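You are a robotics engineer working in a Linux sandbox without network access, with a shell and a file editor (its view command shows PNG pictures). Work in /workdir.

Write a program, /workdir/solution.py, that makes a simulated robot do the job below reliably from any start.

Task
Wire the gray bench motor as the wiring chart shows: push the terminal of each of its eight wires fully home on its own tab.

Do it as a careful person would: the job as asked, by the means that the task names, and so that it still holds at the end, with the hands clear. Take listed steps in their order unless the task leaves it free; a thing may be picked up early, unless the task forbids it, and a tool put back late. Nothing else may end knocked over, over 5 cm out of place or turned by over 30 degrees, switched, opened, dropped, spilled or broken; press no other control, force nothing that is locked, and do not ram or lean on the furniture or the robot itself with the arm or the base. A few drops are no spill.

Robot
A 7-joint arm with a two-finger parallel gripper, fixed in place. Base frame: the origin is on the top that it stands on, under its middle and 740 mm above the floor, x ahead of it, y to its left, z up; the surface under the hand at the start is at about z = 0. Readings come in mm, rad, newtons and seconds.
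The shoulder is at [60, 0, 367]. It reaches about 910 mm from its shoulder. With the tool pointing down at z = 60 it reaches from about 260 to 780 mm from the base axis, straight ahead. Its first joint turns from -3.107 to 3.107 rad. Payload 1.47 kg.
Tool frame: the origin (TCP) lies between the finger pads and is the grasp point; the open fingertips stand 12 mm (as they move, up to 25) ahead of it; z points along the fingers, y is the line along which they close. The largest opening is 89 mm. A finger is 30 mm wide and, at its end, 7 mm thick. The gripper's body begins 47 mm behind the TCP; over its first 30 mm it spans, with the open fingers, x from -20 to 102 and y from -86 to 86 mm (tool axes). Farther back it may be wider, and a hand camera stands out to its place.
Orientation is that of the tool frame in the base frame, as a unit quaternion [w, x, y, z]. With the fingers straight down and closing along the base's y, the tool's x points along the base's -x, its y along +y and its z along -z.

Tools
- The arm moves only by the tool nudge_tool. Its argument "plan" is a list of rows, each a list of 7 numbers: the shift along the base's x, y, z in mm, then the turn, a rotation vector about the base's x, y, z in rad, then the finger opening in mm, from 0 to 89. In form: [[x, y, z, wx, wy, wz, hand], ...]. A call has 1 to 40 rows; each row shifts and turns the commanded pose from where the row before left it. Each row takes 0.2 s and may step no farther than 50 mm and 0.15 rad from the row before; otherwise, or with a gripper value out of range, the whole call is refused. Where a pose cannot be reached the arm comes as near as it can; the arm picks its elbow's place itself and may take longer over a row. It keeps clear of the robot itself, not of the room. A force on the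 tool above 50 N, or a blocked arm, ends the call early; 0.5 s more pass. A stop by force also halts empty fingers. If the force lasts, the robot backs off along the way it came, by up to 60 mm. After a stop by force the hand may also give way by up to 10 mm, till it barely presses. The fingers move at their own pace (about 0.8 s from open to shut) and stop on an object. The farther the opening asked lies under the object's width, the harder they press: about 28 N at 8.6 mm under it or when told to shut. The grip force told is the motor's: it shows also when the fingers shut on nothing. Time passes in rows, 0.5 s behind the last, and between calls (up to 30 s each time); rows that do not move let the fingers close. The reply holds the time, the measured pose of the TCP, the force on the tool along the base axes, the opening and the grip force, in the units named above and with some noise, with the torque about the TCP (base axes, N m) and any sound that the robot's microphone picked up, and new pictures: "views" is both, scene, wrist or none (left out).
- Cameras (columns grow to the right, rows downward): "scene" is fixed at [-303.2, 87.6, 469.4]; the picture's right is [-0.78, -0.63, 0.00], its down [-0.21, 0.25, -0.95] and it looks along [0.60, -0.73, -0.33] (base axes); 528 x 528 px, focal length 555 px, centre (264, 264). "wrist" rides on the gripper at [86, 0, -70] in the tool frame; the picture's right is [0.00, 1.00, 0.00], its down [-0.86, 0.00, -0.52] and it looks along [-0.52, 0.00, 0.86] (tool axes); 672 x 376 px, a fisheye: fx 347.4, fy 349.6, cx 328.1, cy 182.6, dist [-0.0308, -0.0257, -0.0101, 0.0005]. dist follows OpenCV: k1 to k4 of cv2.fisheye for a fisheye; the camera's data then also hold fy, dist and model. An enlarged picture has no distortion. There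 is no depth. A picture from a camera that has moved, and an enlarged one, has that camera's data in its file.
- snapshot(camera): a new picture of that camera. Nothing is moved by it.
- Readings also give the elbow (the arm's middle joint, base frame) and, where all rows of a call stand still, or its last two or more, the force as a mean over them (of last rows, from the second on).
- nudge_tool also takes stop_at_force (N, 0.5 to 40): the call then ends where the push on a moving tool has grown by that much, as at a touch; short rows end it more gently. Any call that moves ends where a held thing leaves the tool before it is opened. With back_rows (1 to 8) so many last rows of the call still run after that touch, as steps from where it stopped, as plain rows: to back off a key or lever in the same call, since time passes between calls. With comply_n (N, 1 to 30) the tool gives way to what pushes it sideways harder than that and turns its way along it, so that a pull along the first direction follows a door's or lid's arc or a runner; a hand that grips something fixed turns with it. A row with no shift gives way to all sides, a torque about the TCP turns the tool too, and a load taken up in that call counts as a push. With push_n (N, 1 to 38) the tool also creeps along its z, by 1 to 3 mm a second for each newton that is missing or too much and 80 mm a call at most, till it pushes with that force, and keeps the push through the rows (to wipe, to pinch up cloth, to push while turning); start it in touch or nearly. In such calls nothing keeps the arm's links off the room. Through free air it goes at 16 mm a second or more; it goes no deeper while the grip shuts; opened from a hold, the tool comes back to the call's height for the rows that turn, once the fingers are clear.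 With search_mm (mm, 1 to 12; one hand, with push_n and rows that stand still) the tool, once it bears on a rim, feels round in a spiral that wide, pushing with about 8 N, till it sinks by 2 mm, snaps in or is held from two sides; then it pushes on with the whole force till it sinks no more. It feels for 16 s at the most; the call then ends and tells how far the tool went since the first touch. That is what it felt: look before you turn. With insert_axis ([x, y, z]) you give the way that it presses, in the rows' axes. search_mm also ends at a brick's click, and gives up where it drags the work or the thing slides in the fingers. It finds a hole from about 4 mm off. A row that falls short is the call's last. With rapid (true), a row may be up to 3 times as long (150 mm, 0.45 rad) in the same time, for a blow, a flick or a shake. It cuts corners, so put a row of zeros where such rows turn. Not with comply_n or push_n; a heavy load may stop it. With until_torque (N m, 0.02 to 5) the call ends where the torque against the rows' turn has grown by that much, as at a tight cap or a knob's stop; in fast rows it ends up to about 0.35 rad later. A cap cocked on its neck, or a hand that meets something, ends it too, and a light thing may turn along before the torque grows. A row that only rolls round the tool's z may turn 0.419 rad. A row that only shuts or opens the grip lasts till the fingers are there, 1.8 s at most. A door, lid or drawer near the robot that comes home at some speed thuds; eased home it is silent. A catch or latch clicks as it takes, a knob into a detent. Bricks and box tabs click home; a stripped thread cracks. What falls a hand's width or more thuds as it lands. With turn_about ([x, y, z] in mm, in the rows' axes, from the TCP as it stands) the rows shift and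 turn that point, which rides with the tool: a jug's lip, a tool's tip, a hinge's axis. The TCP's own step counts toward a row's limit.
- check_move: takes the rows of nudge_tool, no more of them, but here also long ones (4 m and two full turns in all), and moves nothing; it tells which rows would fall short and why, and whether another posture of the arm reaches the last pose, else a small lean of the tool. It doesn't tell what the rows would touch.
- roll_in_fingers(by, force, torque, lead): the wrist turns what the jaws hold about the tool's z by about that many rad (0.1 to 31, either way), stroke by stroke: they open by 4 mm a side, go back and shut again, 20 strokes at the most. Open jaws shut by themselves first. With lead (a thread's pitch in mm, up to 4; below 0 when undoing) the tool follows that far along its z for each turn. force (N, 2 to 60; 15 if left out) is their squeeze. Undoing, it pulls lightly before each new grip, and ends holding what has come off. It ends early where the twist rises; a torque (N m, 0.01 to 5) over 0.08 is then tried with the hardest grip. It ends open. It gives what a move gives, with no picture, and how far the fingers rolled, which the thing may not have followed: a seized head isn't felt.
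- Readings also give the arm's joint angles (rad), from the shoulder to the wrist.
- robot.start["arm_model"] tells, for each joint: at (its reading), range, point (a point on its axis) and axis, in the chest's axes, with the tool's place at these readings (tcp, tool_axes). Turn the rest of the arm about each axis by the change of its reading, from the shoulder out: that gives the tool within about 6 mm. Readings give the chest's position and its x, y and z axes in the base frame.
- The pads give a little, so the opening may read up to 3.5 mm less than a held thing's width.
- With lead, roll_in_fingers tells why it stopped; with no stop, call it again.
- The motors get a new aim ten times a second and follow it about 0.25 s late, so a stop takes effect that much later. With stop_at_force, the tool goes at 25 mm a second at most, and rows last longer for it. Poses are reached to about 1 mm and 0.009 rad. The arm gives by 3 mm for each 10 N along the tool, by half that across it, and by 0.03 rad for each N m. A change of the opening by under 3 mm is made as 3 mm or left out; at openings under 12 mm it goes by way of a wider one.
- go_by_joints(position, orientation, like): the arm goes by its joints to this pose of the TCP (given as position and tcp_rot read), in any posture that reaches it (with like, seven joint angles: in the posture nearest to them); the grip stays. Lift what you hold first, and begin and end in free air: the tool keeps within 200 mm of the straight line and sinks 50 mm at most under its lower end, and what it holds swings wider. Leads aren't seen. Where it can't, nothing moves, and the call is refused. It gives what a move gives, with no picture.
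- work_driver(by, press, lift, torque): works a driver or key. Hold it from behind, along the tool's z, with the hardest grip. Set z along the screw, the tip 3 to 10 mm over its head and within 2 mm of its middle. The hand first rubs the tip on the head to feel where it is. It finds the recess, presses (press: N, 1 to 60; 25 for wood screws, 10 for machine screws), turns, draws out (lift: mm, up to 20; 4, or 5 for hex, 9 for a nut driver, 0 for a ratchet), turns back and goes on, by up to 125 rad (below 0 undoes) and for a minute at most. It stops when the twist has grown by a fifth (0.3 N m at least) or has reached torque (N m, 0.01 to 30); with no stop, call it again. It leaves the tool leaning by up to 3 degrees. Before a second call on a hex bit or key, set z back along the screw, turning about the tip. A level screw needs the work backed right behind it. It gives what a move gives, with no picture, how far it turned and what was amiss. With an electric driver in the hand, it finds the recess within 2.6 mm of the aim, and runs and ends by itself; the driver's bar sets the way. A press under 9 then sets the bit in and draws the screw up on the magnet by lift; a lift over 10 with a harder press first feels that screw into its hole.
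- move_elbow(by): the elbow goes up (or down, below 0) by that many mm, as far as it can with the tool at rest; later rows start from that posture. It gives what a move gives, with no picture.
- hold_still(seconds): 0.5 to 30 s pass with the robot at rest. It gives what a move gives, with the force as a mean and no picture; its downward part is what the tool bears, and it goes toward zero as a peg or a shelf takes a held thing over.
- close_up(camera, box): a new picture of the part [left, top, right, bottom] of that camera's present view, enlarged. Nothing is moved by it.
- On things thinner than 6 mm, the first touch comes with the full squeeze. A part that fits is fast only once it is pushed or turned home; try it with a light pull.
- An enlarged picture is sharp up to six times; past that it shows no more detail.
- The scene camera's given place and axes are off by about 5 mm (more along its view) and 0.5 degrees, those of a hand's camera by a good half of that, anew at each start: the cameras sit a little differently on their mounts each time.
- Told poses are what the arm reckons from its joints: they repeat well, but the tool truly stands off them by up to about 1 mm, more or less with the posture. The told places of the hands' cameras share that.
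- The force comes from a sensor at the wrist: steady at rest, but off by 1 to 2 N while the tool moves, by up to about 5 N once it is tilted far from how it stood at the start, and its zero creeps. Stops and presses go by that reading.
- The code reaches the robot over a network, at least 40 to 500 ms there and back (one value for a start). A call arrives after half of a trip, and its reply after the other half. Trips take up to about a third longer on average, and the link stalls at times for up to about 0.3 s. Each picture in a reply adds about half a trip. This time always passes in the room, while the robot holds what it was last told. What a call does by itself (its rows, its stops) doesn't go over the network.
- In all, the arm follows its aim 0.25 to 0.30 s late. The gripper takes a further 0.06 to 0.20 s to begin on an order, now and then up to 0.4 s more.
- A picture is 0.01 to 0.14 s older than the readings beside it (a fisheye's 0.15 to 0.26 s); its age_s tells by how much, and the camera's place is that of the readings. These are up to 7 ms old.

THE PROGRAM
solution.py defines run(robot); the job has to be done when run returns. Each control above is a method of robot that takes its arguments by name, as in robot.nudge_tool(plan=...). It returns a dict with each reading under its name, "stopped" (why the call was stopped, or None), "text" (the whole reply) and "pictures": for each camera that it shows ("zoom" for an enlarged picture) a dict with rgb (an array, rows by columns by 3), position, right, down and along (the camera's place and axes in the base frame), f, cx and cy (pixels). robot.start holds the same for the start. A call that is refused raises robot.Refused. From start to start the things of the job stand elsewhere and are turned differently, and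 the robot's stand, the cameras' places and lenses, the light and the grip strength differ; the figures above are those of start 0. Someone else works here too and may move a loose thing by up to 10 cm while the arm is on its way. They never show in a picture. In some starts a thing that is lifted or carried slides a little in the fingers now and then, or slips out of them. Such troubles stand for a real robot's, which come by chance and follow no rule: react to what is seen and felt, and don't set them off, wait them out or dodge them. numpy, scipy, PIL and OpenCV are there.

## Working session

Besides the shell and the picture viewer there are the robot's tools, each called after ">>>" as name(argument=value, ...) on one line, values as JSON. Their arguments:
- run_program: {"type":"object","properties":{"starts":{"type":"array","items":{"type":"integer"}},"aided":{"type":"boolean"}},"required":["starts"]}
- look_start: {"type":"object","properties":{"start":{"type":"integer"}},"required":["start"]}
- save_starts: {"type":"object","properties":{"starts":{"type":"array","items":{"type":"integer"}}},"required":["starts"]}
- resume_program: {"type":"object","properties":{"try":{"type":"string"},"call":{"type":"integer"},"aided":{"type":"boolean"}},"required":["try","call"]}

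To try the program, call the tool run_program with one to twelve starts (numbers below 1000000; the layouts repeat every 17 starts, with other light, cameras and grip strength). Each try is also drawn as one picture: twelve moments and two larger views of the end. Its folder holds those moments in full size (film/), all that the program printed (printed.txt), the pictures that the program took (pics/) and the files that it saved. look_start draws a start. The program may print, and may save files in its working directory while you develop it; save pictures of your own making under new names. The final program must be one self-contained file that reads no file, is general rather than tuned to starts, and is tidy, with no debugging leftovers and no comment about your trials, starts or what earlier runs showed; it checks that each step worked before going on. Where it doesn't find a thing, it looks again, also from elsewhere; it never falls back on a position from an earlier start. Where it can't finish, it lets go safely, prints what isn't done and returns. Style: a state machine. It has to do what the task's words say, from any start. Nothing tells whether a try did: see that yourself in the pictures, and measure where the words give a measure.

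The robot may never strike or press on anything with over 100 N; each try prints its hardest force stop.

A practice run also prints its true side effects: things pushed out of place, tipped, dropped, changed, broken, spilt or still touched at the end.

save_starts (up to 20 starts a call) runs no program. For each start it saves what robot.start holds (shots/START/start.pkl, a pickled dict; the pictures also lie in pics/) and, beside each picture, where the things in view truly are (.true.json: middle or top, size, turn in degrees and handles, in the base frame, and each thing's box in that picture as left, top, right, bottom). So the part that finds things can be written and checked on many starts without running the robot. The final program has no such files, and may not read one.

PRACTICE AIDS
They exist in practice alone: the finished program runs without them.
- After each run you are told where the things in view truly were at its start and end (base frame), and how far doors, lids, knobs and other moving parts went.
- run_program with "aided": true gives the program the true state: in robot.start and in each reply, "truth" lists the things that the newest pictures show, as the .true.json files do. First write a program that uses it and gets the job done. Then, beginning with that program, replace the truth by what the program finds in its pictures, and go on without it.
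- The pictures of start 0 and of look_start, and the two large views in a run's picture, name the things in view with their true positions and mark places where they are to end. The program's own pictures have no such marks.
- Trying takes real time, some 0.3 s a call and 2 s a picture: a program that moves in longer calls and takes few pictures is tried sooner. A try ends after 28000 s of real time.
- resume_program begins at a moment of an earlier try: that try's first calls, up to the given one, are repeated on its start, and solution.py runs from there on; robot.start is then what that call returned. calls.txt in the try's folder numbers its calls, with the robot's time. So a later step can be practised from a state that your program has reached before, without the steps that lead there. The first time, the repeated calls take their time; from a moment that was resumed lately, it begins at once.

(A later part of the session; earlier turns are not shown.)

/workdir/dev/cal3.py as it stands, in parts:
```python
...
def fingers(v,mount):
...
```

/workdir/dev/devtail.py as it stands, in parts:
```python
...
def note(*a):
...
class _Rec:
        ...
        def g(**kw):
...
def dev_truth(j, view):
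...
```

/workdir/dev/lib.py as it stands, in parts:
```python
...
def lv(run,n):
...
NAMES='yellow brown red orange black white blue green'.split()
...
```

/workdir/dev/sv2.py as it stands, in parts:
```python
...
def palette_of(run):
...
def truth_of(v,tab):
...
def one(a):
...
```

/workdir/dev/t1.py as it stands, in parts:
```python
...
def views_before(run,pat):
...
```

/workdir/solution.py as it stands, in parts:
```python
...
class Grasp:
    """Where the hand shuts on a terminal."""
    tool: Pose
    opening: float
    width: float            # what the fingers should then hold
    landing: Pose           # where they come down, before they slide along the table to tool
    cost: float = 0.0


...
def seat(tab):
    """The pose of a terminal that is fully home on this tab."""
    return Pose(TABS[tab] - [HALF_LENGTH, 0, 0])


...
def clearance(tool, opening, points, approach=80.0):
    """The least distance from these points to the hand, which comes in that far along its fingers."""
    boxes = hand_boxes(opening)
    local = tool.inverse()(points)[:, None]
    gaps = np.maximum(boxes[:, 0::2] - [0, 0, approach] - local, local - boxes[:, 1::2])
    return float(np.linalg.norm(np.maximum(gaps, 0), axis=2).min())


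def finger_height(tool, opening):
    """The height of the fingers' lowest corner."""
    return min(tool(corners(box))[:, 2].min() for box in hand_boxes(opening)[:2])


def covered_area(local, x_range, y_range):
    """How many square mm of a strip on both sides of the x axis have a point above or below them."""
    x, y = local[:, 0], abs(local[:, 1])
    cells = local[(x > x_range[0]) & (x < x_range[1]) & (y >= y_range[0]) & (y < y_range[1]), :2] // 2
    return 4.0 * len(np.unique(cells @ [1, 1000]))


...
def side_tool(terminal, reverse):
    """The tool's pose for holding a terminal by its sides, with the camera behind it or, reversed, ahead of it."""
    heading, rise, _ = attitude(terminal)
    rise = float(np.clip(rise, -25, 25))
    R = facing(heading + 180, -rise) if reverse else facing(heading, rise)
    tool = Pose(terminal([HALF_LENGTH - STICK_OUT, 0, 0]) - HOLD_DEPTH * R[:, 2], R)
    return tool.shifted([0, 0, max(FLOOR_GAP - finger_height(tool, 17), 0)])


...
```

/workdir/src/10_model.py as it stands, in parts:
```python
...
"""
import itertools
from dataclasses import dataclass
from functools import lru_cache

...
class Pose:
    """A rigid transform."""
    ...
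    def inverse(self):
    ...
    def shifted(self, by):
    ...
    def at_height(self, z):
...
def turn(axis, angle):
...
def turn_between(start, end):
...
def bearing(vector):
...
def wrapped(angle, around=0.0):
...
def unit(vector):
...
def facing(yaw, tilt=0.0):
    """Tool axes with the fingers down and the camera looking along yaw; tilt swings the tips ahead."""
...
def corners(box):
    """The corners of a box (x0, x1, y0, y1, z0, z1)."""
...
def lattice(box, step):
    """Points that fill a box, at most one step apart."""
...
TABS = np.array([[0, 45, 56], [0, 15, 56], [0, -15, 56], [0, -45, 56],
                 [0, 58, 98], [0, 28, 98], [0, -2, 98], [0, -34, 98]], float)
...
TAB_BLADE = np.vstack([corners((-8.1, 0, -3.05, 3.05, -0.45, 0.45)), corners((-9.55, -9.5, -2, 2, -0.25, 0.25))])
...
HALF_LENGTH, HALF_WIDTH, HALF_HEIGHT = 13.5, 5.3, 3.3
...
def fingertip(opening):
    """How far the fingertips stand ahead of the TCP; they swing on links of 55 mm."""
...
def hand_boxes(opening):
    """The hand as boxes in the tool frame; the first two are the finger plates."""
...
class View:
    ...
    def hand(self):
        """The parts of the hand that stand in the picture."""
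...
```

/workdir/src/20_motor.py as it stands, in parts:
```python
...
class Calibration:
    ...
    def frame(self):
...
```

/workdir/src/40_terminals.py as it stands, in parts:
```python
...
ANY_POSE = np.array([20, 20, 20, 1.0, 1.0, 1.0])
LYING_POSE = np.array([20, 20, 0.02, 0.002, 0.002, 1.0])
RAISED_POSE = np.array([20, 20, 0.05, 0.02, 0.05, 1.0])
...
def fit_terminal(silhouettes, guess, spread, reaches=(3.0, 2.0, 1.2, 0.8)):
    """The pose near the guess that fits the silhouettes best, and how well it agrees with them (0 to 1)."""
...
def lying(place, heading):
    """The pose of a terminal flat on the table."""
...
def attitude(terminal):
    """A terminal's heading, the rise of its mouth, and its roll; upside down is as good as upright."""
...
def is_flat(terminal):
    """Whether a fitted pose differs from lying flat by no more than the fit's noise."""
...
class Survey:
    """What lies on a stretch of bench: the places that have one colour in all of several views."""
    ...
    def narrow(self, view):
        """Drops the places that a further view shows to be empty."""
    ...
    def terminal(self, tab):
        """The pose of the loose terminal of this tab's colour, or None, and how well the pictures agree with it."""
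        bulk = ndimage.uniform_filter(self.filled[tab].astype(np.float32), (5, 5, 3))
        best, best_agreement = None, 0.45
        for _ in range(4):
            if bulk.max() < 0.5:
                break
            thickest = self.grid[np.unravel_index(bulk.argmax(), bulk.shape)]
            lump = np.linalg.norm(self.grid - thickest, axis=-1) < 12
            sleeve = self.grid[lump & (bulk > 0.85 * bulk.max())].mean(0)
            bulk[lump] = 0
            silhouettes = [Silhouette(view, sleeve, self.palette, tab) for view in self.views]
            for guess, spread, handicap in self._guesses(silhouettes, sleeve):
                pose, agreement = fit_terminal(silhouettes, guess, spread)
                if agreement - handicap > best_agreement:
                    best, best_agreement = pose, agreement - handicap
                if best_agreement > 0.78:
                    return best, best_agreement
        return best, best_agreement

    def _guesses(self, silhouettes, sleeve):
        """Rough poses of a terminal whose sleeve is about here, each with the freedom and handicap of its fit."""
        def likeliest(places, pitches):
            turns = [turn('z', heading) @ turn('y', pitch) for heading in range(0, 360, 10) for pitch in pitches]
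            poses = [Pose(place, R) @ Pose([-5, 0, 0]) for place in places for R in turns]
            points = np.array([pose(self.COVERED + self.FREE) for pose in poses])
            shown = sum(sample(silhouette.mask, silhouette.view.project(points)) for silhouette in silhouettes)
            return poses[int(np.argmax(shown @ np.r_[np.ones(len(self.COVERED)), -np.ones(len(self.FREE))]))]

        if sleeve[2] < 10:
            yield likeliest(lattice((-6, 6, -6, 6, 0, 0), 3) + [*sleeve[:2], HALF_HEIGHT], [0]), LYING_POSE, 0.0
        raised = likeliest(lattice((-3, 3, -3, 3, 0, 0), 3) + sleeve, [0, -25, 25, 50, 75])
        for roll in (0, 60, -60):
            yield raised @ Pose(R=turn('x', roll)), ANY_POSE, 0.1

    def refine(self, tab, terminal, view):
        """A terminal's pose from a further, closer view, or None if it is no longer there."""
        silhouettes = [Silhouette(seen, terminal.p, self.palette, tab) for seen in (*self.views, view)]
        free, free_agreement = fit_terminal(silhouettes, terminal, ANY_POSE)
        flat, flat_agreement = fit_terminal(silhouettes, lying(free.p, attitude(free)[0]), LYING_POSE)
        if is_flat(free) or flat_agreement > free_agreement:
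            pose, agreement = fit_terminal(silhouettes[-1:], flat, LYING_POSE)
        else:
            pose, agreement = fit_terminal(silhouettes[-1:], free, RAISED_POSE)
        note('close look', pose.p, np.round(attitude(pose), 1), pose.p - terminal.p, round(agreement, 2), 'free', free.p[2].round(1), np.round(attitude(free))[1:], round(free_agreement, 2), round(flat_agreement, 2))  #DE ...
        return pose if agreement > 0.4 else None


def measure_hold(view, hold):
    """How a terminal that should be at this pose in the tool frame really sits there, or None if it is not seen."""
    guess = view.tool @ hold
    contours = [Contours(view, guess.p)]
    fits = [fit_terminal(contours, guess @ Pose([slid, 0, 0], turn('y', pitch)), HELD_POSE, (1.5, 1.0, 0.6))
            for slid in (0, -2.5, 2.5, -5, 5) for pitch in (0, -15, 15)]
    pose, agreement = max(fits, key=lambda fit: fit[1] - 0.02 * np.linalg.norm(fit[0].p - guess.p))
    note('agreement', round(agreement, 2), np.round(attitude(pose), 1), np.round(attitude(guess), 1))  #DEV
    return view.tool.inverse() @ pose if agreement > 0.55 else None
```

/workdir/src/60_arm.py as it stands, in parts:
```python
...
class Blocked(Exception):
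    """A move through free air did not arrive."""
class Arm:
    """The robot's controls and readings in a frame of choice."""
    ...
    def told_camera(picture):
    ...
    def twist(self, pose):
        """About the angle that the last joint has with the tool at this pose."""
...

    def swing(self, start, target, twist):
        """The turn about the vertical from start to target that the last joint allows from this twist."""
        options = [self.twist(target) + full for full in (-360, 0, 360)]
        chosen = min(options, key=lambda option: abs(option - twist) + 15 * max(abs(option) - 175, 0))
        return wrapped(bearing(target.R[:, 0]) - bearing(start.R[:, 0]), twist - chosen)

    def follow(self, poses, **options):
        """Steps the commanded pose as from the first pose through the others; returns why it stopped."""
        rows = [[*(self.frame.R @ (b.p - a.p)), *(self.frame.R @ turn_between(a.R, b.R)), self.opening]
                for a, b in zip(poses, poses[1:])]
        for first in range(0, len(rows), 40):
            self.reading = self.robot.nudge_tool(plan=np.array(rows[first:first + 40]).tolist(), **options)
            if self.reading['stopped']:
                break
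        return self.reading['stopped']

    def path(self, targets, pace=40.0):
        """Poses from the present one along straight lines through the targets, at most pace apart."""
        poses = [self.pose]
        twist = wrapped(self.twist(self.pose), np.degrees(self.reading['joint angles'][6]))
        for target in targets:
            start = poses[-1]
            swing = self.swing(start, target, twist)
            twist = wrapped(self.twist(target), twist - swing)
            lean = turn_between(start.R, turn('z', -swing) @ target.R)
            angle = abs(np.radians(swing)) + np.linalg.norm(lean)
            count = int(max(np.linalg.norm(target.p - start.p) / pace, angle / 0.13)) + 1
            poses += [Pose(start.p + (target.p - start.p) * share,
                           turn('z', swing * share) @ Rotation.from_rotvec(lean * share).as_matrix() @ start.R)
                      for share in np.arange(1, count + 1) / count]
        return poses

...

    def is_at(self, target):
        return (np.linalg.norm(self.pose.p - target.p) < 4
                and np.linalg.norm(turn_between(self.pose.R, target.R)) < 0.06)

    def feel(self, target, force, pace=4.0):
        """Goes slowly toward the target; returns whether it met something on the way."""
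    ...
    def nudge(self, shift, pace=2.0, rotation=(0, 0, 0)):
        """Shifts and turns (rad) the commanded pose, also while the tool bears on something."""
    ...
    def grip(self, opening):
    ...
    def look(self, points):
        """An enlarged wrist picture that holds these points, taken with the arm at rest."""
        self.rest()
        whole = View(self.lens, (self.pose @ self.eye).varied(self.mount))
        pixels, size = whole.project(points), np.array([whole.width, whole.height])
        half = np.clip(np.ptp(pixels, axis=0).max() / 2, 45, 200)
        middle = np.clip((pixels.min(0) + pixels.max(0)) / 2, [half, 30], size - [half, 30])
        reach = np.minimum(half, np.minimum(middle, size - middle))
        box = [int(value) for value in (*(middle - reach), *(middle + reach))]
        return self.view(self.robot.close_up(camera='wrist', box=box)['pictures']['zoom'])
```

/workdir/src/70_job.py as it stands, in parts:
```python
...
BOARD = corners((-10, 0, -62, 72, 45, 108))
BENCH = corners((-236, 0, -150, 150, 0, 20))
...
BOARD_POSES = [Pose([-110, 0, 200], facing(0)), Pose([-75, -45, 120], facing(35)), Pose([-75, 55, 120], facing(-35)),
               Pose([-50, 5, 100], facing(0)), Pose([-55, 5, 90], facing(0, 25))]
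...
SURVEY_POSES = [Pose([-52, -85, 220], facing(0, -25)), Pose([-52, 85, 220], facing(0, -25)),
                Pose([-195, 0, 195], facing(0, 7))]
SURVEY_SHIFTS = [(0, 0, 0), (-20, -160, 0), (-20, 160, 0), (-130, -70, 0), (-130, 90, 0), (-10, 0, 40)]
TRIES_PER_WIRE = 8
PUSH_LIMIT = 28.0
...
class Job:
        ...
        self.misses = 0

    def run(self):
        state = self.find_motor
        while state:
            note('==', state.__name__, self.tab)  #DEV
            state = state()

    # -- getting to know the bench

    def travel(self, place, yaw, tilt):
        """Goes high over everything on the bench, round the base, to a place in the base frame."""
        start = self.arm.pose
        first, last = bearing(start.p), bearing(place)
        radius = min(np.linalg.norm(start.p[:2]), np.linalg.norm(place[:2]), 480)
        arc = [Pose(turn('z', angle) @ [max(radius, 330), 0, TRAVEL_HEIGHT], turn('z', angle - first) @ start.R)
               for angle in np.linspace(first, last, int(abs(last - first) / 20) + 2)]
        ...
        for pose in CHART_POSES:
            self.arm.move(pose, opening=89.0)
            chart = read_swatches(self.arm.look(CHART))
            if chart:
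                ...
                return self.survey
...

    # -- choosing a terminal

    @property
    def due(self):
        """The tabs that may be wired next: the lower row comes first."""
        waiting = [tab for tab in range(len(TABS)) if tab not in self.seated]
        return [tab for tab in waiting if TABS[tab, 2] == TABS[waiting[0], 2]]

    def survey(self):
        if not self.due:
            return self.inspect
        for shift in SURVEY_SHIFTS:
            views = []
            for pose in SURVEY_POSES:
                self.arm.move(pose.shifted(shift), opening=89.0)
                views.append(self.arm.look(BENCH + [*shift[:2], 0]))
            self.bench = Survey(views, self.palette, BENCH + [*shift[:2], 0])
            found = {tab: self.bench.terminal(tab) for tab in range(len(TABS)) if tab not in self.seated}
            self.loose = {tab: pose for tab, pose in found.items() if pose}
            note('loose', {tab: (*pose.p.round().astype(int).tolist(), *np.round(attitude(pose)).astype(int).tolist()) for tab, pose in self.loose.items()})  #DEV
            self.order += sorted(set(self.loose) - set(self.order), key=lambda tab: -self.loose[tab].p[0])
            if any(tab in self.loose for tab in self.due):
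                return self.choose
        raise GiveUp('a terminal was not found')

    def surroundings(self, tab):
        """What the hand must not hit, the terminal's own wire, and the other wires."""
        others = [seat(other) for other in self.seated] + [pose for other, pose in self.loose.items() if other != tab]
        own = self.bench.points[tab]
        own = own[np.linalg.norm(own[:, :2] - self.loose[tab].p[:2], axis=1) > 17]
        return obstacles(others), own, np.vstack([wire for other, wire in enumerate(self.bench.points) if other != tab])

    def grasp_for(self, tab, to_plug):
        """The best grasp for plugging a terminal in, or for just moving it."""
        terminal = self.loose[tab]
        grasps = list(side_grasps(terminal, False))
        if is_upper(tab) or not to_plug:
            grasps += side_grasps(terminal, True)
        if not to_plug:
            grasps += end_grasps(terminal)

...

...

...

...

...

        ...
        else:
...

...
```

View /workdir/v/a.png

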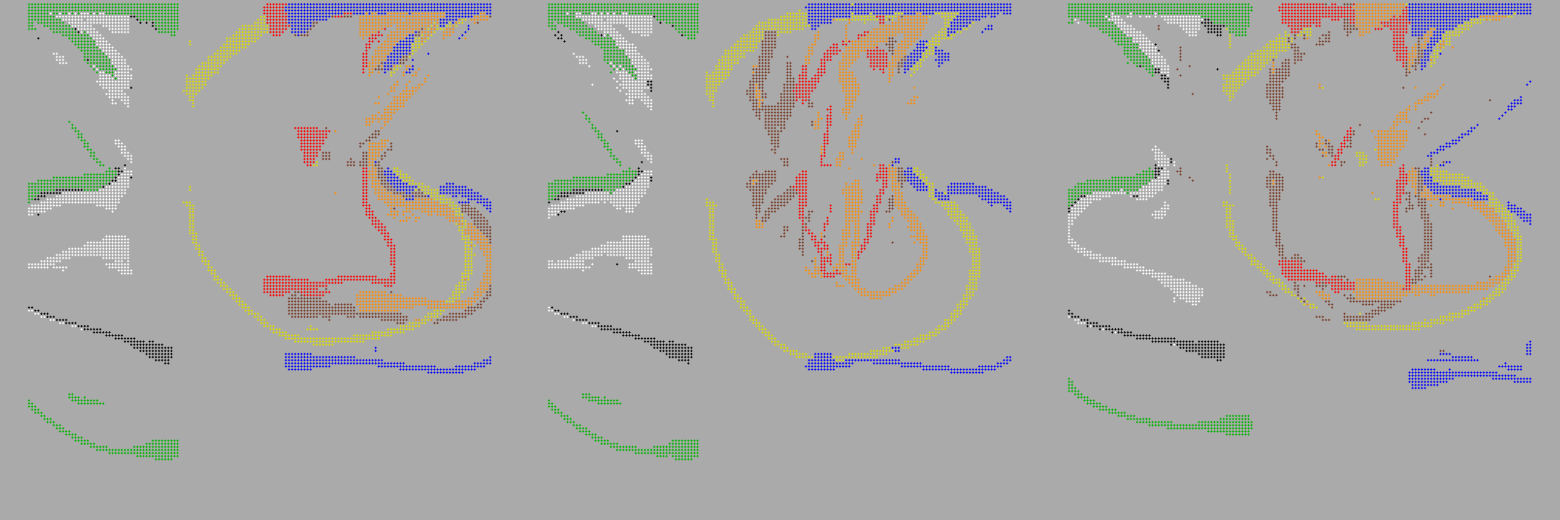

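```bash
cd /workdir && python - <<'E'
s=open('src/40_terminals.py').read()
s=s.replace("ANY_POSE, 0.1\n","ANY_POSE, 0.2\n").replace("best, best_agreement = None, 0.45","best, best_agreement = None, 0.4").replace("if best_agreement > 0.78:","if best_agreement > 0.72:")
a=s.index("        free, free_agreement = fit_terminal(silhouettes, terminal, ANY_POSE)"); b=s.index("def measure_hold")
s=s[:a]+'''        free, free_overall = fit_terminal(silhouettes, terminal, ANY_POSE)
        flat, flat_overall = fit_terminal(silhouettes, lying(free.p, attitude(free)[0]), LYING_POSE)
        pose, agreement = fit_terminal(silhouettes[-1:], flat, LYING_POSE)
        raised, raised_agreement = fit_terminal(silhouettes[-1:], free, RAISED_POSE)
        note('close look', pose.p, np.round(attitude(pose)[0], 1), pose.p - terminal.p, np.round([agreement, flat_overall], 2), 'free', raised.p, np.round(attitude(raised)), np.round([raised_agreement, free_overall], 2))  #DEV
        if not is_flat(free) and raised_agreement + free_overall / 2 > agreement + flat_overall / 2 + 0.03:
            pose, agreement = raised, raised_agreement
        return pose if agreement > 0.4 else None


'''+s[b:]
open('src/40_terminals.py','w').write(s)
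E
cat > src/50_plan.py <<'E'
# ---------------------------------------------------------------- planning grasps

HOLD_DEPTH = 22.3       # from the TCP down to the axis of a held terminal
FLOOR_GAP = 0.4         # under the fingertips while they shut
CLEARANCE = 1.5
APPROACH = 130.0        # the hand comes and goes this far along its fingers

TERMINAL_POINTS = np.vstack([lattice((-2.5, HALF_LENGTH, -HALF_WIDTH, HALF_WIDTH, -HALF_HEIGHT, HALF_HEIGHT), 7),
                             lattice((-HALF_LENGTH, -6, -2.7, 2.7, -2.7, 2.7), 6)])
MOTOR_POINTS = np.vstack([*(TAB_BLADE + foot for foot in TABS),
                          lattice((0, 0, -62, 72, 43, 125), 7), lattice((5, 5, -105, 105, 25, 132), 7),
                          lattice((25, 25, -130, 130, 0, 140), 10), lattice((50, 140, -130, 130, 163, 163), 20)])
# The part of the bench over which the wires of the lower row hang once they are plugged in.
UNDER_LOOPS = np.array([(0, 45), (-42, 43), (-70, 35), (-95, 19), (-115, -2), (-124, -33), (-121, -65), (-111, -97),
                        (-83, -127), (-45, -135), (0, -90)], np.float32)


@dataclass
class Grasp:
    """Where the hand shuts on a terminal."""
    kind: str               # 'sides' or 'ends'
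    tool: Pose
    opening: float
    hold: Pose              # the terminal in the tool frame once the fingers are shut
    cost: float

    @property
    def width(self):
        return float(np.ptp(self.hold(TERMINAL_POINTS)[:, 1]))


def is_upper(tab):
    return bool(TABS[tab, 2] > TABS[0, 2])


def seat(tab):
    """The pose of a terminal that is fully home on this tab."""
    return Pose(TABS[tab] - [HALF_LENGTH, 0, 0])


def obstacles(terminals):
    return np.vstack([MOTOR_POINTS, *(terminal(TERMINAL_POINTS) for terminal in terminals)])


def clearance(tool, opening, points, approach=APPROACH):
    """The least distance from these points to the hand, which comes in that far along its fingers."""
    boxes = hand_boxes(opening)
    local = tool.inverse()(points)[:, None]
    gaps = np.maximum(boxes[:, 0::2] - [0, 0, approach] - local, local - boxes[:, 1::2])
    return float(np.sqrt((np.maximum(gaps, 0) ** 2).sum(2).min()))


def can_plug(tab, hold, points):
    """Whether the hand has room to push a terminal that it holds like this home."""
    home = seat(tab) @ hold.inverse()
    return home.R[2, 2] < -0.8 and clearance(home.shifted([-1.5, 0, 0]), 14, points, 0) > 0.1


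def finger_height(tool, opening):
    """The height of the fingers' lowest corner."""
    return min(tool(corners(box))[:, 2].min() for box in hand_boxes(opening)[:4])


def upright(terminal):
    """The same terminal with the upper one of its two flat sides as its top."""
    return terminal if terminal.R[2, 2] >= 0 else terminal @ Pose(R=turn('x', 180))


def side_tool(terminal, pitch, lean, reverse, stick_out, opening=17.0, aside=0.0):
    """The tool's pose for holding a terminal by its sides, with the camera behind it or, reversed, ahead of it."""
    R = turn('z', attitude(terminal)[0]) @ turn('y', -pitch) @ turn('x', lean) @ facing(180 * reverse)
    tool = Pose(terminal([HALF_LENGTH - stick_out, 0, 0]), R) @ Pose([0, aside, -HOLD_DEPTH])
    return tool @ Pose([0, 0, max(FLOOR_GAP - finger_height(tool, opening), 0) / R[2, 2]])


def side_grasps(terminal, stick_outs):
    """Holds by the sides in which the mouth is that far ahead of the TCP; leaning, they reach closer to the motor."""
    _, rise, roll = attitude(terminal)
    pitches = {round(float(np.clip(rise * share, -30, 30))) for share in (0, 0.5, 1)}
    leans = {0, -5, 5, -9, 9} | {round(float(np.clip(roll, -limit, limit))) for limit in (15, 25)}
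    for pitch, lean, reverse, stick_out in itertools.product(pitches, leans, (False, True), stick_outs):
        for opening, aside in ((17, 0), (14, 0), (19, 2), (19, -2)):
            opening += 2 * (15 < abs(roll - lean) < 55)
            tool = side_tool(terminal, pitch, lean, reverse, stick_out, opening, aside)
            hold = (tool.inverse() @ upright(terminal)).shifted([0, aside, 0])
            pinched = hold([[1, y, z] for y in (-HALF_WIDTH, HALF_WIDTH) for z in (-HALF_HEIGHT, HALF_HEIGHT)])
            bite = fingertip(2 * HALF_WIDTH) - np.sort(pinched[:, 2])[1]
            if bite > 2.6:
                skew = abs(roll - lean) + abs(rise - pitch)
                cost = 8 * max(6 - bite, 0) + skew + 3 * abs(opening - 17) + 8 * stick_outs.index(stick_out)
                yield Grasp('sides', tool, opening, hold, cost)


def end_grasps(terminal):
    """Holds from mouth to barrel, just above the wire; tilted back, they reach right up to the motor."""
    heading, rise, _ = attitude(terminal)
    pinch = terminal.p - [0, 0, 1.1 + HALF_LENGTH * abs(terminal.R[2, 0])]
    for yaw in (heading + 90, heading - 90) if abs(rise) < 20 else ():
        for tilt, along in ((3, 0), (-4, -7), (12, 10), (18, 10.5), (24, 11), (30, 11), (-12, -10)):
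            R = facing(yaw, tilt)
            tool = Pose(pinch - R @ [along, 0, fingertip(2 * HALF_LENGTH)], R)
            tool = tool.shifted([0, 0, max(0.2 - finger_height(tool, 2 * HALF_LENGTH), 0)])
            yield Grasp('ends', tool, 35.0, tool.inverse() @ upright(terminal), 50 + 0.6 * abs(tilt))


def covered_area(local, x_range, y_range):
    """How many square mm of a strip on both sides of the x axis have a point above or below them."""
    x, y = local[:, 0], abs(local[:, 1])
    cells = local[(x > x_range[0]) & (x < x_range[1]) & (y >= y_range[0]) & (y < y_range[1]), :2] // 2
    return 4.0 * len(np.unique(cells @ [1, 1000]))


def crowding(grasp, own, foreign):
    """The cost of the wire that would get under the fingers or between them."""
    half, back = grasp.opening / 2, grasp.tool.inverse()
    if grasp.kind == 'ends':
        return covered_area(back(foreign[foreign[:, 2] > 7]), (-15, 15), (0, half + 7))
    under = covered_area(back(np.vstack([own, foreign])), (-15, 15), (half, half + 7))
    return 0.4 * under + 1.5 * covered_area(back(foreign), (-15, 15), (0, half - 1))


def near(points, place, radius):
    return points[np.linalg.norm(points[:, :2] - place[:2], axis=1) < radius]


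def under_loops(terminal):
    """How deep a terminal and the room to take it reach in under the wires of the lower row."""
    spots = terminal([[HALF_LENGTH, 0, 0], [3, 13, 0], [3, -13, 0], [-22, 13, 0], [-22, -13, 0]])
    return max(cv2.pointPolygonTest(UNDER_LOOPS, (x, y), True) for x, y, _ in spots.tolist())


def lies_free(terminal, tab, points, leans=(0,)):
    """Whether the hand has room to take a terminal for plugging it in."""
    ways = [(True, 21.0), (False, 21.0)] if is_upper(tab) else [(False, 25.5)]
    return any(clearance(side_tool(terminal, 0, lean, *way), 17, points) >= CLEARANCE for lean in leans for way in ways)


def laying_tool(terminal, hold, opening):
    """The tool's pose for laying a held terminal down like this, as nearly as the hand can lean."""
    tool = terminal @ hold.inverse()
    excess = max(np.arccos(np.clip(-tool.R[2, 2], -1, 1)) - np.radians(42), 0)
    R = Rotation.from_rotvec(unit(np.cross(tool.R[:, 2], [0, 0, -1])) * excess).as_matrix() @ tool.R
    tool = Pose(terminal.p - R @ hold.p, R)
    lowest = min(finger_height(tool, opening) - FLOOR_GAP, (tool @ hold)(TERMINAL_POINTS)[:, 2].min())
    return tool.shifted([0, 0, -lowest])


def resting_places(terminal, own, foreign, others, extra_cost):
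    """Poses in which a terminal may lie free of wires and other terminals, the best first."""
    root = own[np.argmax(own[:, 0] - abs(own[:, 2] - 40))]
    detours = np.linalg.norm(own - root, axis=1) + np.linalg.norm(own - terminal.p, axis=1)
    reach = max(0.85 * np.percentile(detours, 95), np.linalg.norm(terminal.p - root), 112)
    heading, spots = attitude(terminal)[0], []
    for place in lattice((-220, -40, -150, 150, 0, 0), 6):
        way = np.linalg.norm(place[:2] - terminal.p[:2])
        if np.linalg.norm(place - root) < reach and (way < 100 or np.linalg.norm(place - root) < 130):
            # A wire swings about its root and takes the terminal part of the way round with it.
            natural = heading + 0.55 * wrapped(bearing(place - root) - bearing(terminal.p - root))
            wires, terminals = near(foreign, place, 40), near(others, place, 62)
            for swing in (0, 25, -25):
                pose = lying(place, natural + swing)
                local, back = pose.inverse()(wires), pose.inverse()(terminals)
                cost = (way + 0.8 * abs(swing) + extra_cost(pose) + covered_area(local, (-28, 16), (0, 9))
                        + 0.2 * covered_area(local, (-30, 20), (9, 19)) + covered_area(back, (-60, -14), (0, 8)))
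                spots.append((cost, pose))
    return [pose for _, pose in sorted(spots, key=lambda spot: spot[0])]


E
python - <<'E'
s=open('src/60_arm.py').read()
a=s.index("    def swing(self"); b=s.index("    def follow(")
s=s[:a]+s[b:]
a=s.index("    def path(self"); b=s.index("    def is_at(")
s=s[:a]+'''    def path(self, targets, pace):
        """Poses from the present one along straight lines through the targets, at most pace apart."""
        poses = [self.pose]
        for target in targets:
            start = poses[-1]
            swing = wrapped(bearing(target.R[:, 0]) - bearing(start.R[:, 0]), self.twist(start) - self.twist(target))
            lean = turn_between(start.R, turn('z', -swing) @ target.R)
            angle = abs(np.radians(swing)) + np.linalg.norm(lean)
            count = int(max(np.linalg.norm(target.p - start.p) / pace, angle / 0.13)) + 1
            poses += [Pose(start.p + (target.p - start.p) * share,
                           turn('z', swing * share) @ Rotation.from_rotvec(lean * share).as_matrix() @ start.R)
                      for share in np.arange(1, count + 1) / count]
        return poses

    def move(self, *targets, opening=None, pace=40.0, careful=False):
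        """Goes through free air; a careful move ends where something tugs at the hand."""
        self.opening = self.opening if opening is None else float(opening)
        for _ in range(3):
            stopped = self.follow(self.path(targets, pace), **({'stop_at_force': 7} if careful else {}))
            if stopped:
                raise Blocked(stopped)
            if self.is_at(targets[-1]):
                return
            self.rest()
            note('short', self.pose.p, targets[-1].p)  #DEV
            nearest = int(np.argmin([np.linalg.norm(target.p - self.pose.p) for target in targets]))
            targets = targets[nearest:]
        raise Blocked('the arm fell short of its aim')

    def raise_elbow(self):
        """Undoes the sideways drift of the elbow, which uses up the range of the last joint."""
        if abs(self.reading['joint angles'][2]) > 0.45:
            note('elbow', self.reading['joint angles'], self.reading['elbow'])  #DEV
            self.reading = self.robot.move_elbow(by=100)
            note('elbow', self.reading['joint angles'], self.reading['elbow'], self.reading['text'][:100])  #DEV

'''+s[b:]
s=s.replace('''        return self.view(self.robot.close_up(camera='wrist', box=box)['pictures']['zoom'])''','''        reply = self.robot.close_up(camera='wrist', box=box)
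        note('eye', (self.pose.inverse() @ self.frame.inverse() @ self.told_camera(reply['pictures']['zoom'])).p - self.eye.p, [k for k in reply if k not in ('truth', 'text', 'pictures')])  #DEV
        return self.view(reply['pictures']['zoom'])''')
open('src/60_arm.py','w').write(s)

s=open('src/70_job.py').read()
a=s.index("TRIES_PER_WIRE = 8"); b=s.index("    # -- getting to know")
s=s[:a]+'''WIRING_ORDER = [2, 3, 1, 0, 5, 4, 6, 7]       # the lower row first, and in each row the inner wires first
TRIES_PER_WIRE = 10
PUSH_LIMIT = 30.0


class GiveUp(Exception):
    """The job cannot be finished."""


class Job:
    """The state machine: each state is a method that returns the next one."""

    def __init__(self, robot):
        self.robot, self.arm = robot, Arm(robot)
        self.palette = self.table = self.bench = None
        self.seated = set()
        self.loose = {}             # tab: pose of its terminal, as last seen
        self.tries = Counter()      # tab: times that the hand went for its terminal
        self.moves = Counter()      # tab: times that its terminal was laid down elsewhere
        self.failures = Counter()   # (tab, kind of grasp): failures since the terminal was last moved
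        self.tab = self.grasp = self.hold = None
        self.to_plug = True

    def run(self):
        state, hitches = self.find_motor, 0
        while state:
            note('==', state.__name__, self.tab)  #DEV
            try:
                state = state()
            except Blocked as hitch:
                note('BLOCKED', hitch)  #DEV
                hitches += 1
                if hitches > 12 or self.palette is None:
                    raise GiveUp('the arm was held up') from hitch
                state = self.let_go if state in (self.set_down, self.release) or not self.hold else self.set_down

'''+s[b:]
a=s.index("    # -- choosing a terminal")
s=s[:a]+'''    # -- choosing a terminal

    @property
    def due(self):
        """The tabs that may be wired next."""
        waiting = [tab for tab in WIRING_ORDER if tab not in self.seated]
        return [tab for tab in waiting if is_upper(tab) == is_upper(waiting[0])]

    def survey(self):
        """Finds the loose terminals, also any that has come off its tab again."""
        for shift in SURVEY_SHIFTS:
            views, region = [], BENCH + [*shift[:2], 0]
            for pose in SURVEY_POSES:
                self.arm.move(pose.shifted(shift), opening=89)
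                views.append(self.arm.look(region))
            self.arm.raise_elbow()
            self.bench = Survey(views, self.palette, region)
            found = {tab: self.bench.terminal(tab) for tab in WIRING_ORDER}
            self.seated -= {tab for tab, (pose, agreement) in found.items()
                            if agreement > 0.55 and np.linalg.norm(pose.p - seat(tab).p) > 15}
            self.loose = {tab: pose for tab, (pose, _) in found.items() if pose and tab not in self.seated}
            note('loose', {tab: (*pose.p.round().astype(int).tolist(), *np.round(attitude(pose)).astype(int).tolist()) for tab, pose in self.loose.items()})  #DEV
            if not self.due:
                return self.inspect
            if any(tab in self.loose for tab in self.due):
                return self.choose
        raise GiveUp('a terminal was not found')

    def neighbours(self, tab):
        """The poses of all the other terminals."""
        return [seat(other) for other in self.seated] + [pose for other, pose in self.loose.items() if other != tab]

    def wires(self, tab):
        """Points of the terminal's own wire, and of all the others."""
        own = self.bench.points[tab]
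        own = own[np.linalg.norm(own[:, :2] - self.loose[tab].p[:2], axis=1) > 17]
        return own, np.vstack([wire for other, wire in enumerate(self.bench.points) if other != tab])

    def best_grasp(self, tab, to_plug):
        """The best grasp for plugging a terminal in, or for just moving it; None if there is no room for any."""
        terminal, points = self.loose[tab], obstacles(self.neighbours(tab))
        if to_plug:
            grasps = list(side_grasps(terminal, (21.0, 25.5) if is_upper(tab) else (25.5,)))
        else:
            grasps = [*side_grasps(terminal, (18.0, 25.5, -4.0)), *end_grasps(terminal)]
        grasps = [grasp for grasp in grasps if abs(self.arm.twist(grasp.tool)) < 155]
        own, foreign = (near(wire, terminal.p, 70) for wire in self.wires(tab))
        for grasp in grasps:
            grasp.cost += crowding(grasp, own, foreign) + 90 * self.failures[tab, grasp.kind]
            grasp.cost += 0.05 * abs(self.arm.twist(grasp.tool))
        return next((grasp for grasp in sorted(grasps, key=lambda grasp: grasp.cost)
                     if clearance(grasp.tool, grasp.opening, points) >= CLEARANCE
                     and (not to_plug or can_plug(tab, grasp.hold, points))), None)

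    def plan(self, tab, to_plug, limit=np.inf):
        """Settles on a terminal and a grasp, if there is one that costs less than the limit."""
        self.tab, self.to_plug, self.grasp = tab, to_plug, self.best_grasp(tab, to_plug)
        note('plan', tab, to_plug, limit, self.grasp and (self.grasp.kind, round(self.grasp.cost), self.grasp.opening, self.grasp.hold.p.round(1), self.grasp.tool.R[:2, 2].round(2)))  #DEV
        return self.grasp is not None and self.grasp.cost < limit

    def wired_before(self, tab):
        """The poses that the terminals of the row below will have."""
        return [seat(other) for other in WIRING_ORDER if is_upper(other) < is_upper(tab)]

    def choose(self):
        """Picks the next terminal to plug in or, where it has no room for that, to lay down elsewhere."""
        tabs = [tab for tab in WIRING_ORDER if tab in self.loose and self.tries[tab] < TRIES_PER_WIRE]
        for tab in tabs:
            terminal = self.loose[tab]
            if tab not in self.due and self.tries[tab] < 3:
                boxed_in = not lies_free(terminal, tab, obstacles(self.wired_before(tab)), (0, 5, -5))
                if (boxed_in or under_loops(terminal) > 8 * self.moves[tab]) and self.plan(tab, False, 200):
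                    return self.approach
        for limit in (170, 350, np.inf):
            for tab in tabs:
                if tab in self.due and (self.plan(tab, True, limit + 120 * self.moves[tab])
                                        or self.plan(tab, False, limit + 60 - 40 * self.moves[tab])):
                    return self.approach
        raise GiveUp('no way was found to take a terminal')

    # -- taking it

    def approach(self):
        """Looks at the chosen terminal from close by and plans the grasp again from that."""
        arm, tab = self.arm, self.tab
        self.tries[tab] += 1
        above = self.grasp.tool @ Pose([0, 0, -APPROACH])
        arm.move(above.at_height(max(above.p[2], 165)), opening=self.grasp.opening)
        arm.move(above, self.grasp.tool @ Pose([0, 0, -62]), pace=18)
        view = arm.look(self.loose[tab].p + corners((-38, 38, -38, 38, 0, 0)))
        terminal = self.bench.refine(tab, self.loose[tab], view)
        if terminal is None:
            return self.withdraw
        self.loose[tab] = terminal
        self.bench.narrow(view)
        if not self.plan(tab, self.to_plug) and not self.plan(tab, False):
            return self.withdraw
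        if np.linalg.norm(turn_between(arm.pose.R, self.grasp.tool.R)) > 0.3:
            arm.move(above.at_height(165), (self.grasp.tool @ Pose([0, 0, -APPROACH])).at_height(165))
        return self.pick

    def pick(self):
        """Comes down round the terminal, feeling for the table, and shuts the fingers."""
        arm, grasp = self.arm, self.grasp
        self.failures[self.tab, grasp.kind] += 1
        arm.move(grasp.tool @ Pose([0, 0, -60]), opening=grasp.opening, pace=18)
        arm.move(grasp.tool @ Pose([0, 0, -12]), pace=10)
        arm.rest()
        if grasp.kind == 'ends' or finger_height(grasp.tool, grasp.opening) > 1.2:
            arm.feel(grasp.tool, 8, 2)
        else:
            if not arm.feel(grasp.tool.shifted([0, 0, 1.5]), 4, 3):
                arm.feel(grasp.tool.shifted([0, 0, -3.5]), 3, 0.5)
            arm.nudge([0, 0, FLOOR_GAP])
        note('down', arm.pose.p - grasp.tool.p)  #DEV
        hold = Pose([grasp.hold.p[0], 0, arm.pose.inverse()(self.loose[self.tab].p)[2]], grasp.hold.R)
        if hold.p[2] > fingertip(2 * HALF_WIDTH) + 1.1:
            return self.withdraw
        arm.grip(0.0 if grasp.kind == 'sides' else 2 * HALF_LENGTH - 5)
        if abs(arm.width - grasp.width) > 2.2:
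            return self.let_go
        self.hold = hold
        return self.lift if self.to_plug else self.set_down

    def resting_tool(self):
        """Where to take the hand so that the terminal which it holds comes to lie free."""
        tab, terminal, opening = self.tab, self.loose[self.tab], self.grasp.opening
        others = self.neighbours(tab)
        now, later = obstacles(others), obstacles(others + self.wired_before(tab))

        def extra_cost(pose):
            unmoved = not self.to_plug and np.linalg.norm(pose.p - terminal.p) < 10
            return 100 * unmoved + 8 * is_upper(tab) * max(under_loops(pose) + 12, 0)
        for pose in resting_places(terminal, *self.wires(tab), now[len(MOTOR_POINTS):], extra_cost):
            # The wire's spring turns the terminal and draws it back a little when it is let go.
            back = pose.p + 4 * unit(terminal.p - pose.p)
            sprung = [pose] + [lying(back, attitude(pose)[0] + error) for error in (-10, 10)]
            tool = laying_tool(pose, self.hold, opening)
            if (abs(self.arm.twist(tool)) < 160 and all(lies_free(spot, tab, later) for spot in sprung)
                    and clearance(tool, opening, now) >= CLEARANCE):
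                note('rest', pose.p, round(attitude(pose)[0]))  #DEV
                return tool
        return self.grasp.tool

    def set_down(self):
        arm, rest = self.arm, self.resting_tool()
        raised = arm.pose @ Pose([0, 0, -12])
        arm.move(raised, rest @ Pose([0, 0, min(rest.p[2] - raised.p[2], -12)]), rest @ Pose([0, 0, -8]),
                 pace=5, careful=True)
        arm.feel(rest, 4, 3)
        self.moves[self.tab] += 1
        self.failures[self.tab, 'sides'] = self.failures[self.tab, 'ends'] = 0
        return self.let_go

    def let_go(self):
        self.arm.grip(max(self.arm.opening, self.arm.width + 6))
        self.hold = None
        return self.withdraw

    def withdraw(self):
        arm = self.arm
        if arm.pose.p[2] < 150:
            arm.move(arm.pose @ Pose([0, 0, -50]), pace=5, careful=True)
            arm.move((arm.pose @ Pose([0, 0, -80])).at_height(180), pace=20)
        return self.survey

    # -- plugging it in

    @property
    def home(self):
        """The tool's pose with the held terminal fully on its tab."""
        return seat(self.tab) @ self.hold.inverse()

    def check_hold(self, then):
        """Measures how the terminal sits in the fingers, and goes on only if it can be plugged in like that."""
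        arm = self.arm
        view = arm.look((arm.pose @ self.hold)(corners((-26, 24, -17, 17, -6, 6))))
        if arm.width < 5:
            return self.let_go
        hold = measure_hold(view, self.hold)
        note('hold', self.hold.p, hold and hold.p, arm.width, dev_truth(self, view))  #DEV
        if hold is None:
            return self.set_down
        hold.p[1] = np.clip(hold.p[1], -0.3, 0.3)
        self.hold = hold
        return then if can_plug(self.tab, hold, obstacles(seat(other) for other in self.seated)) else self.set_down

    def lift(self):
        self.arm.move(self.arm.pose @ Pose([0, 0, -30]), pace=5, careful=True)
        return self.check_hold(self.carry)

    def carry(self):
        """Takes the terminal high over the other wires to just before its tab."""
        arm, home = self.arm, self.home
        height = home.p[2] + 28
        arm.move(arm.pose @ Pose([0, 0, arm.pose.p[2] - height]), home.shifted([-48, 0, 28]),
                 home.shifted([-26, 0, 20]), home.shifted([-17, 0, 0]), pace=5, careful=True)
        return self.check_hold(self.push)

    def press(self):
        """Pushes in steps, giving way to the sides, till the terminal snaps on; returns whether it then holds."""
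        arm, home = self.arm, self.home
        arm.nudge(home.p - arm.pose.p)
        aim, lean, snapped = home.p, np.zeros(3), False
        for _ in range(12):
            snapped, force = snapped or 'snap' in str(arm.reading.get('heard')), arm.force
            if -force[0] > (16 if snapped else PUSH_LIMIT) or arm.pose.p[0] > home.p[0] + 6:
                break
            step, error = np.array([3.5, 0.3 * force[1], 0.2 * force[2]]), turn_between(arm.pose.R, home.R)
            arm.nudge(step, 1.5, error)
            aim, lean = aim + step, lean + error
        arm.nudge(arm.pose.p - aim, 4, -lean)
        short = home.p[0] - arm.pose.p[0]
        before, zero = arm.pose.p[0], arm.force[0]
        arm.nudge([-3.5, 0, 0], 4)
        pull, given = arm.force[0] - zero, before - arm.pose.p[0]
        note('pushed', snapped, arm.pose.p - home.p, 'pull', round(pull, 1), round(given, 1), arm.force)  #DEV
        arm.nudge([3.5, 0, 0], 4)
        return pull > 2 and given < 1 and (short < 4 if snapped else abs(short) < 1.5)

    def push(self):
        arm = self.arm
        for height in (0.0, 2.5, -2.5):
            self.hold = self.hold @ Pose([0, 0, -height])
            arm.move(self.home.shifted([-14, 0, 0]), pace=5, careful=True)
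            arm.rest()
            if self.press():
                self.seated.add(self.tab)
                return self.release
            arm.move(self.home.shifted([-20, 0, 0]), pace=4)
            trouble = self.check_hold(None)
            if trouble:
                return trouble
        return self.set_down

    def release(self):
        """Lets go and leaves backward, from under the upper tabs."""
        arm = self.arm
        arm.grip(17.0)
        self.hold = None
        at = arm.pose.shifted([min(-30 - arm.pose.p[0], -4), 0, 3])
        arm.move(at, at @ Pose([0, 0, -10]), at.shifted([-20, 0, 0]) @ Pose([0, 0, -35]), pace=5, careful=True)
        arm.move(at.shifted([-35, 0, 0]).at_height(190), pace=25)
        return self.survey

    def inspect(self):
        for pose in BOARD_POSES[:1]:
            self.arm.move(pose, opening=89.0)
            self.arm.look(BOARD + corners((-40, 0, 0, 0, 0, 0)))
        return None


'''
open('src/70_job.py','w').write(s)
s=open('src/10_model.py').read().replace("import itertools\n","import itertools\nfrom collections import Counter\n"); open('src/10_model.py','w').write(s)
E
cat > dev/pl.py <<'E'
import sys; sys.path.insert(0,'/workdir/dev')
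from sv2 import *
import time
class FakeArm(Arm):
    def __init__(s,frame): s.frame=frame
def job_at(run,n):
    V=[lv(run,k) for k in range(n-2,n+1)]; j=Job.__new__(Job); j.arm=FakeArm(V[0].frame); j.palette=palette_of(run); j.bench=Survey(V,j.palette,BENCH)
    j.seated={t for t in range(8) if truth_of(V[-1],t)[0] is not None and np.linalg.norm(truth_of(V[-1],t)[0]-seat(t).p)<3}
    j.loose={t:j.bench.terminal(t)[0] for t in range(8) if t not in j.seated}; j.loose={t:p for t,p in j.loose.items() if p}
    j.tries=Counter(); j.moves=Counter(); j.failures=Counter(); return j
if __name__=='__main__':
    for run in sys.argv[1:]:
        j=job_at(run,views_before(run,'loose {')[0]); print(run)
        for t in WIRING_ORDER:
            t0=time.time(); T=j.loose[t]; g=j.best_grasp(t,True); free=lies_free(T,t,obstacles(j.wired_before(t)),(0,5,-5)); u=under_loops(T)
            print(' ',NAMES[t],T.p[:2].round(),g and (round(g.cost),g.opening,g.hold.p.round(1),g.tool.R[:2,2].round(2)),free,round(u),round(time.time()-t0,1))
            if not g or t>3 and (not free or u>0):
                j.plan(t,False); j.hold=j.grasp.hold; j.resting_tool(); print('    ',round(time.time()-t0,1))
E
OMP_NUM_THREADS=1 python dev/pl.py 016_start0 016_start6 016_start10 016_start15
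```

```text
016_start0
  red [-48. -84.] (54, np.int64(14), array([-12. ,  -0. ,  23.5]), array([ 0.09, -0.  ])) True 48 0.0
  orange [-82. -40.] (1, np.int64(17), array([-12. ,   0. ,  22.3]), array([0., 0.])) True 54 0.0
  brown [-113.  -33.] (0, np.int64(17), array([-12. ,   0. ,  22.3]), array([0., 0.])) True 24 0.0
  yellow [-187.  -82.] (0, np.int64(17), array([-12. ,   0. ,  22.3]), array([0., 0.])) True -55 0.0
  white [-49.  52.] None False 2 0.1
plan 5 False inf ('sides', 58, np.int64(14), array([-17.5,  -0. ,  24.5]), array([ 0.16, -0.01]))
rest [-64.   90.    3.3] -118
     0.6
  black [-100.   46.] (13, np.int64(17), array([ 7.5,  0. , 22.3]), array([0., 0.])) True -14 0.0
  blue [-136.  -91.] (5, np.int64(17), array([-7.5,  0. , 22.3]), array([0., 0.])) True -9 0.0
  green [-189.   61.] (0, np.int64(17), array([ 7.5,  0. , 22.3]), array([0., 0.])) True -86 0.0
016_start6
  red [-47. -53.] (47, np.int64(17), array([-12. ,   0. ,  24.7]), array([0.16, 0.01])) False 60 0.0
  orange [-77. -93.] (86, np.int64(17), array([-12. ,   0. ,  22.3]), array([0., 0.])) True 39 0.0
  brown [-79. -46.] (14, np.int64(19), array([-12. ,  -0. ,  22.3]), array([0., 0.])) True 57 0.0
  yellow [-196.  -33.] (1, np.int64(17), array([-12. ,   0. ,  22.3]), array([0., 0.])) True -59 0.0
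  white [-54.  99.] (6, np.int64(17), array([ 7.5, -0. , 22.3]), array([0., 0.])) True -44 0.0
  black [-81.  40.] (2, np.int64(17), array([ 7.5,  0. , 22.3]), array([0., 0.])) True 0 0.0
plan 4 False inf ('sides', 2, np.int64(17), array([ 4.5,  0. , 22.3]), array([0., 0.]))
rest [-94.   48.    3.3] -100
     0.4
  blue [-128.  -32.] (1, np.int64(17), array([-7.5,  0. , 22.3]), array([0., 0.])) True 8 0.0
plan 6 False inf ('sides', 1, np.int64(17), array([-4.5,  0. , 22.3]), array([0., 0.]))
rest [-148.   -30.     3.3] 93
     0.6
  green [-185.   66.] (0, np.int64(17), array([ 7.5,  0. , 22.3]), array([0., 0.])) True -87 0.0
016_start10
  red [-55. -35.] (48, np.int64(17), array([-12. ,   0. ,  24.7]), array([0.16, 0.01])) False 55 0.0
  orange [-87. -41.] (101, np.int64(14), array([-12. ,   0. ,  23.5]), array([-0.09,  0.01])) True 49 0.0
  brown [-115.  -47.] (1, np.int64(17), array([-12. ,   0. ,  22.3]), array([0., 0.])) True 21 0.0
  yellow [-188.  -30.] (1, np.int64(17), array([-12. ,   0. ,  22.3]), array([0., 0.])) True -51 0.0
  white [-33.  32.] None False 25 0.1
plan 5 False inf ('ends', 67, 35.0, array([10.2,  0. , 23.9]), array([0.31, 0.01]))
rest [-82.   78.    3.3] -119
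     0.8
  black [-108.   32.] (19, np.int64(17), array([ 7.5, -0. , 22.3]), array([0., 0.])) True -8 0.0
  blue [-143.  -85.] (7, np.int64(17), array([-7.5, -0. , 22.3]), array([0., 0.])) True -14 0.0
  green [-188.   54.] (0, np.int64(17), array([ 7.5,  0. , 22.3]), array([0., 0.])) True -81 0.0
016_start15
  red [-25. -78.] None False 37 0.1
plan 2 False inf ('ends', 594, 35.0, array([10.4,  0. , 24. ]), array([ 0.5 , -0.01]))
rest [-58.  -96.    3.3] 90
     0.5
  orange [-80. -51.] (1, np.int64(17), array([-12. ,   0. ,  22.3]), array([0., 0.])) True 55 0.0
  brown [-111.  -38.] (1, np.int64(17), array([-12. ,   0. ,  22.3]), array([0., 0.])) True 26 0.0
  yellow [-177.  -20.] (0, np.int64(17), array([-12. ,  -0. ,  22.3]), array([0., 0.])) True -39 0.0
  white [-47.  41.] None False 13 0.1
plan 5 False inf ('ends', 70, 35.0, array([10.6,  0. , 24. ]), array([0.4 , 0.05]))
rest [-88.   54.    3.3] -98
     0.5
  black [-121.   57.] (1, np.int64(17), array([ 7.5,  0. , 22.3]), array([0., 0.])) True -36 0.0
  blue [-138.  -86.] (10, np.int64(17), array([-7.5,  0. , 22.3]), array([0., 0.])) True -10 0.0
  green [-169.   45.] (1, np.int64(17), array([ 7.5, -0. , 22.3]), array([0., 0.])) True -61 0.0
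```

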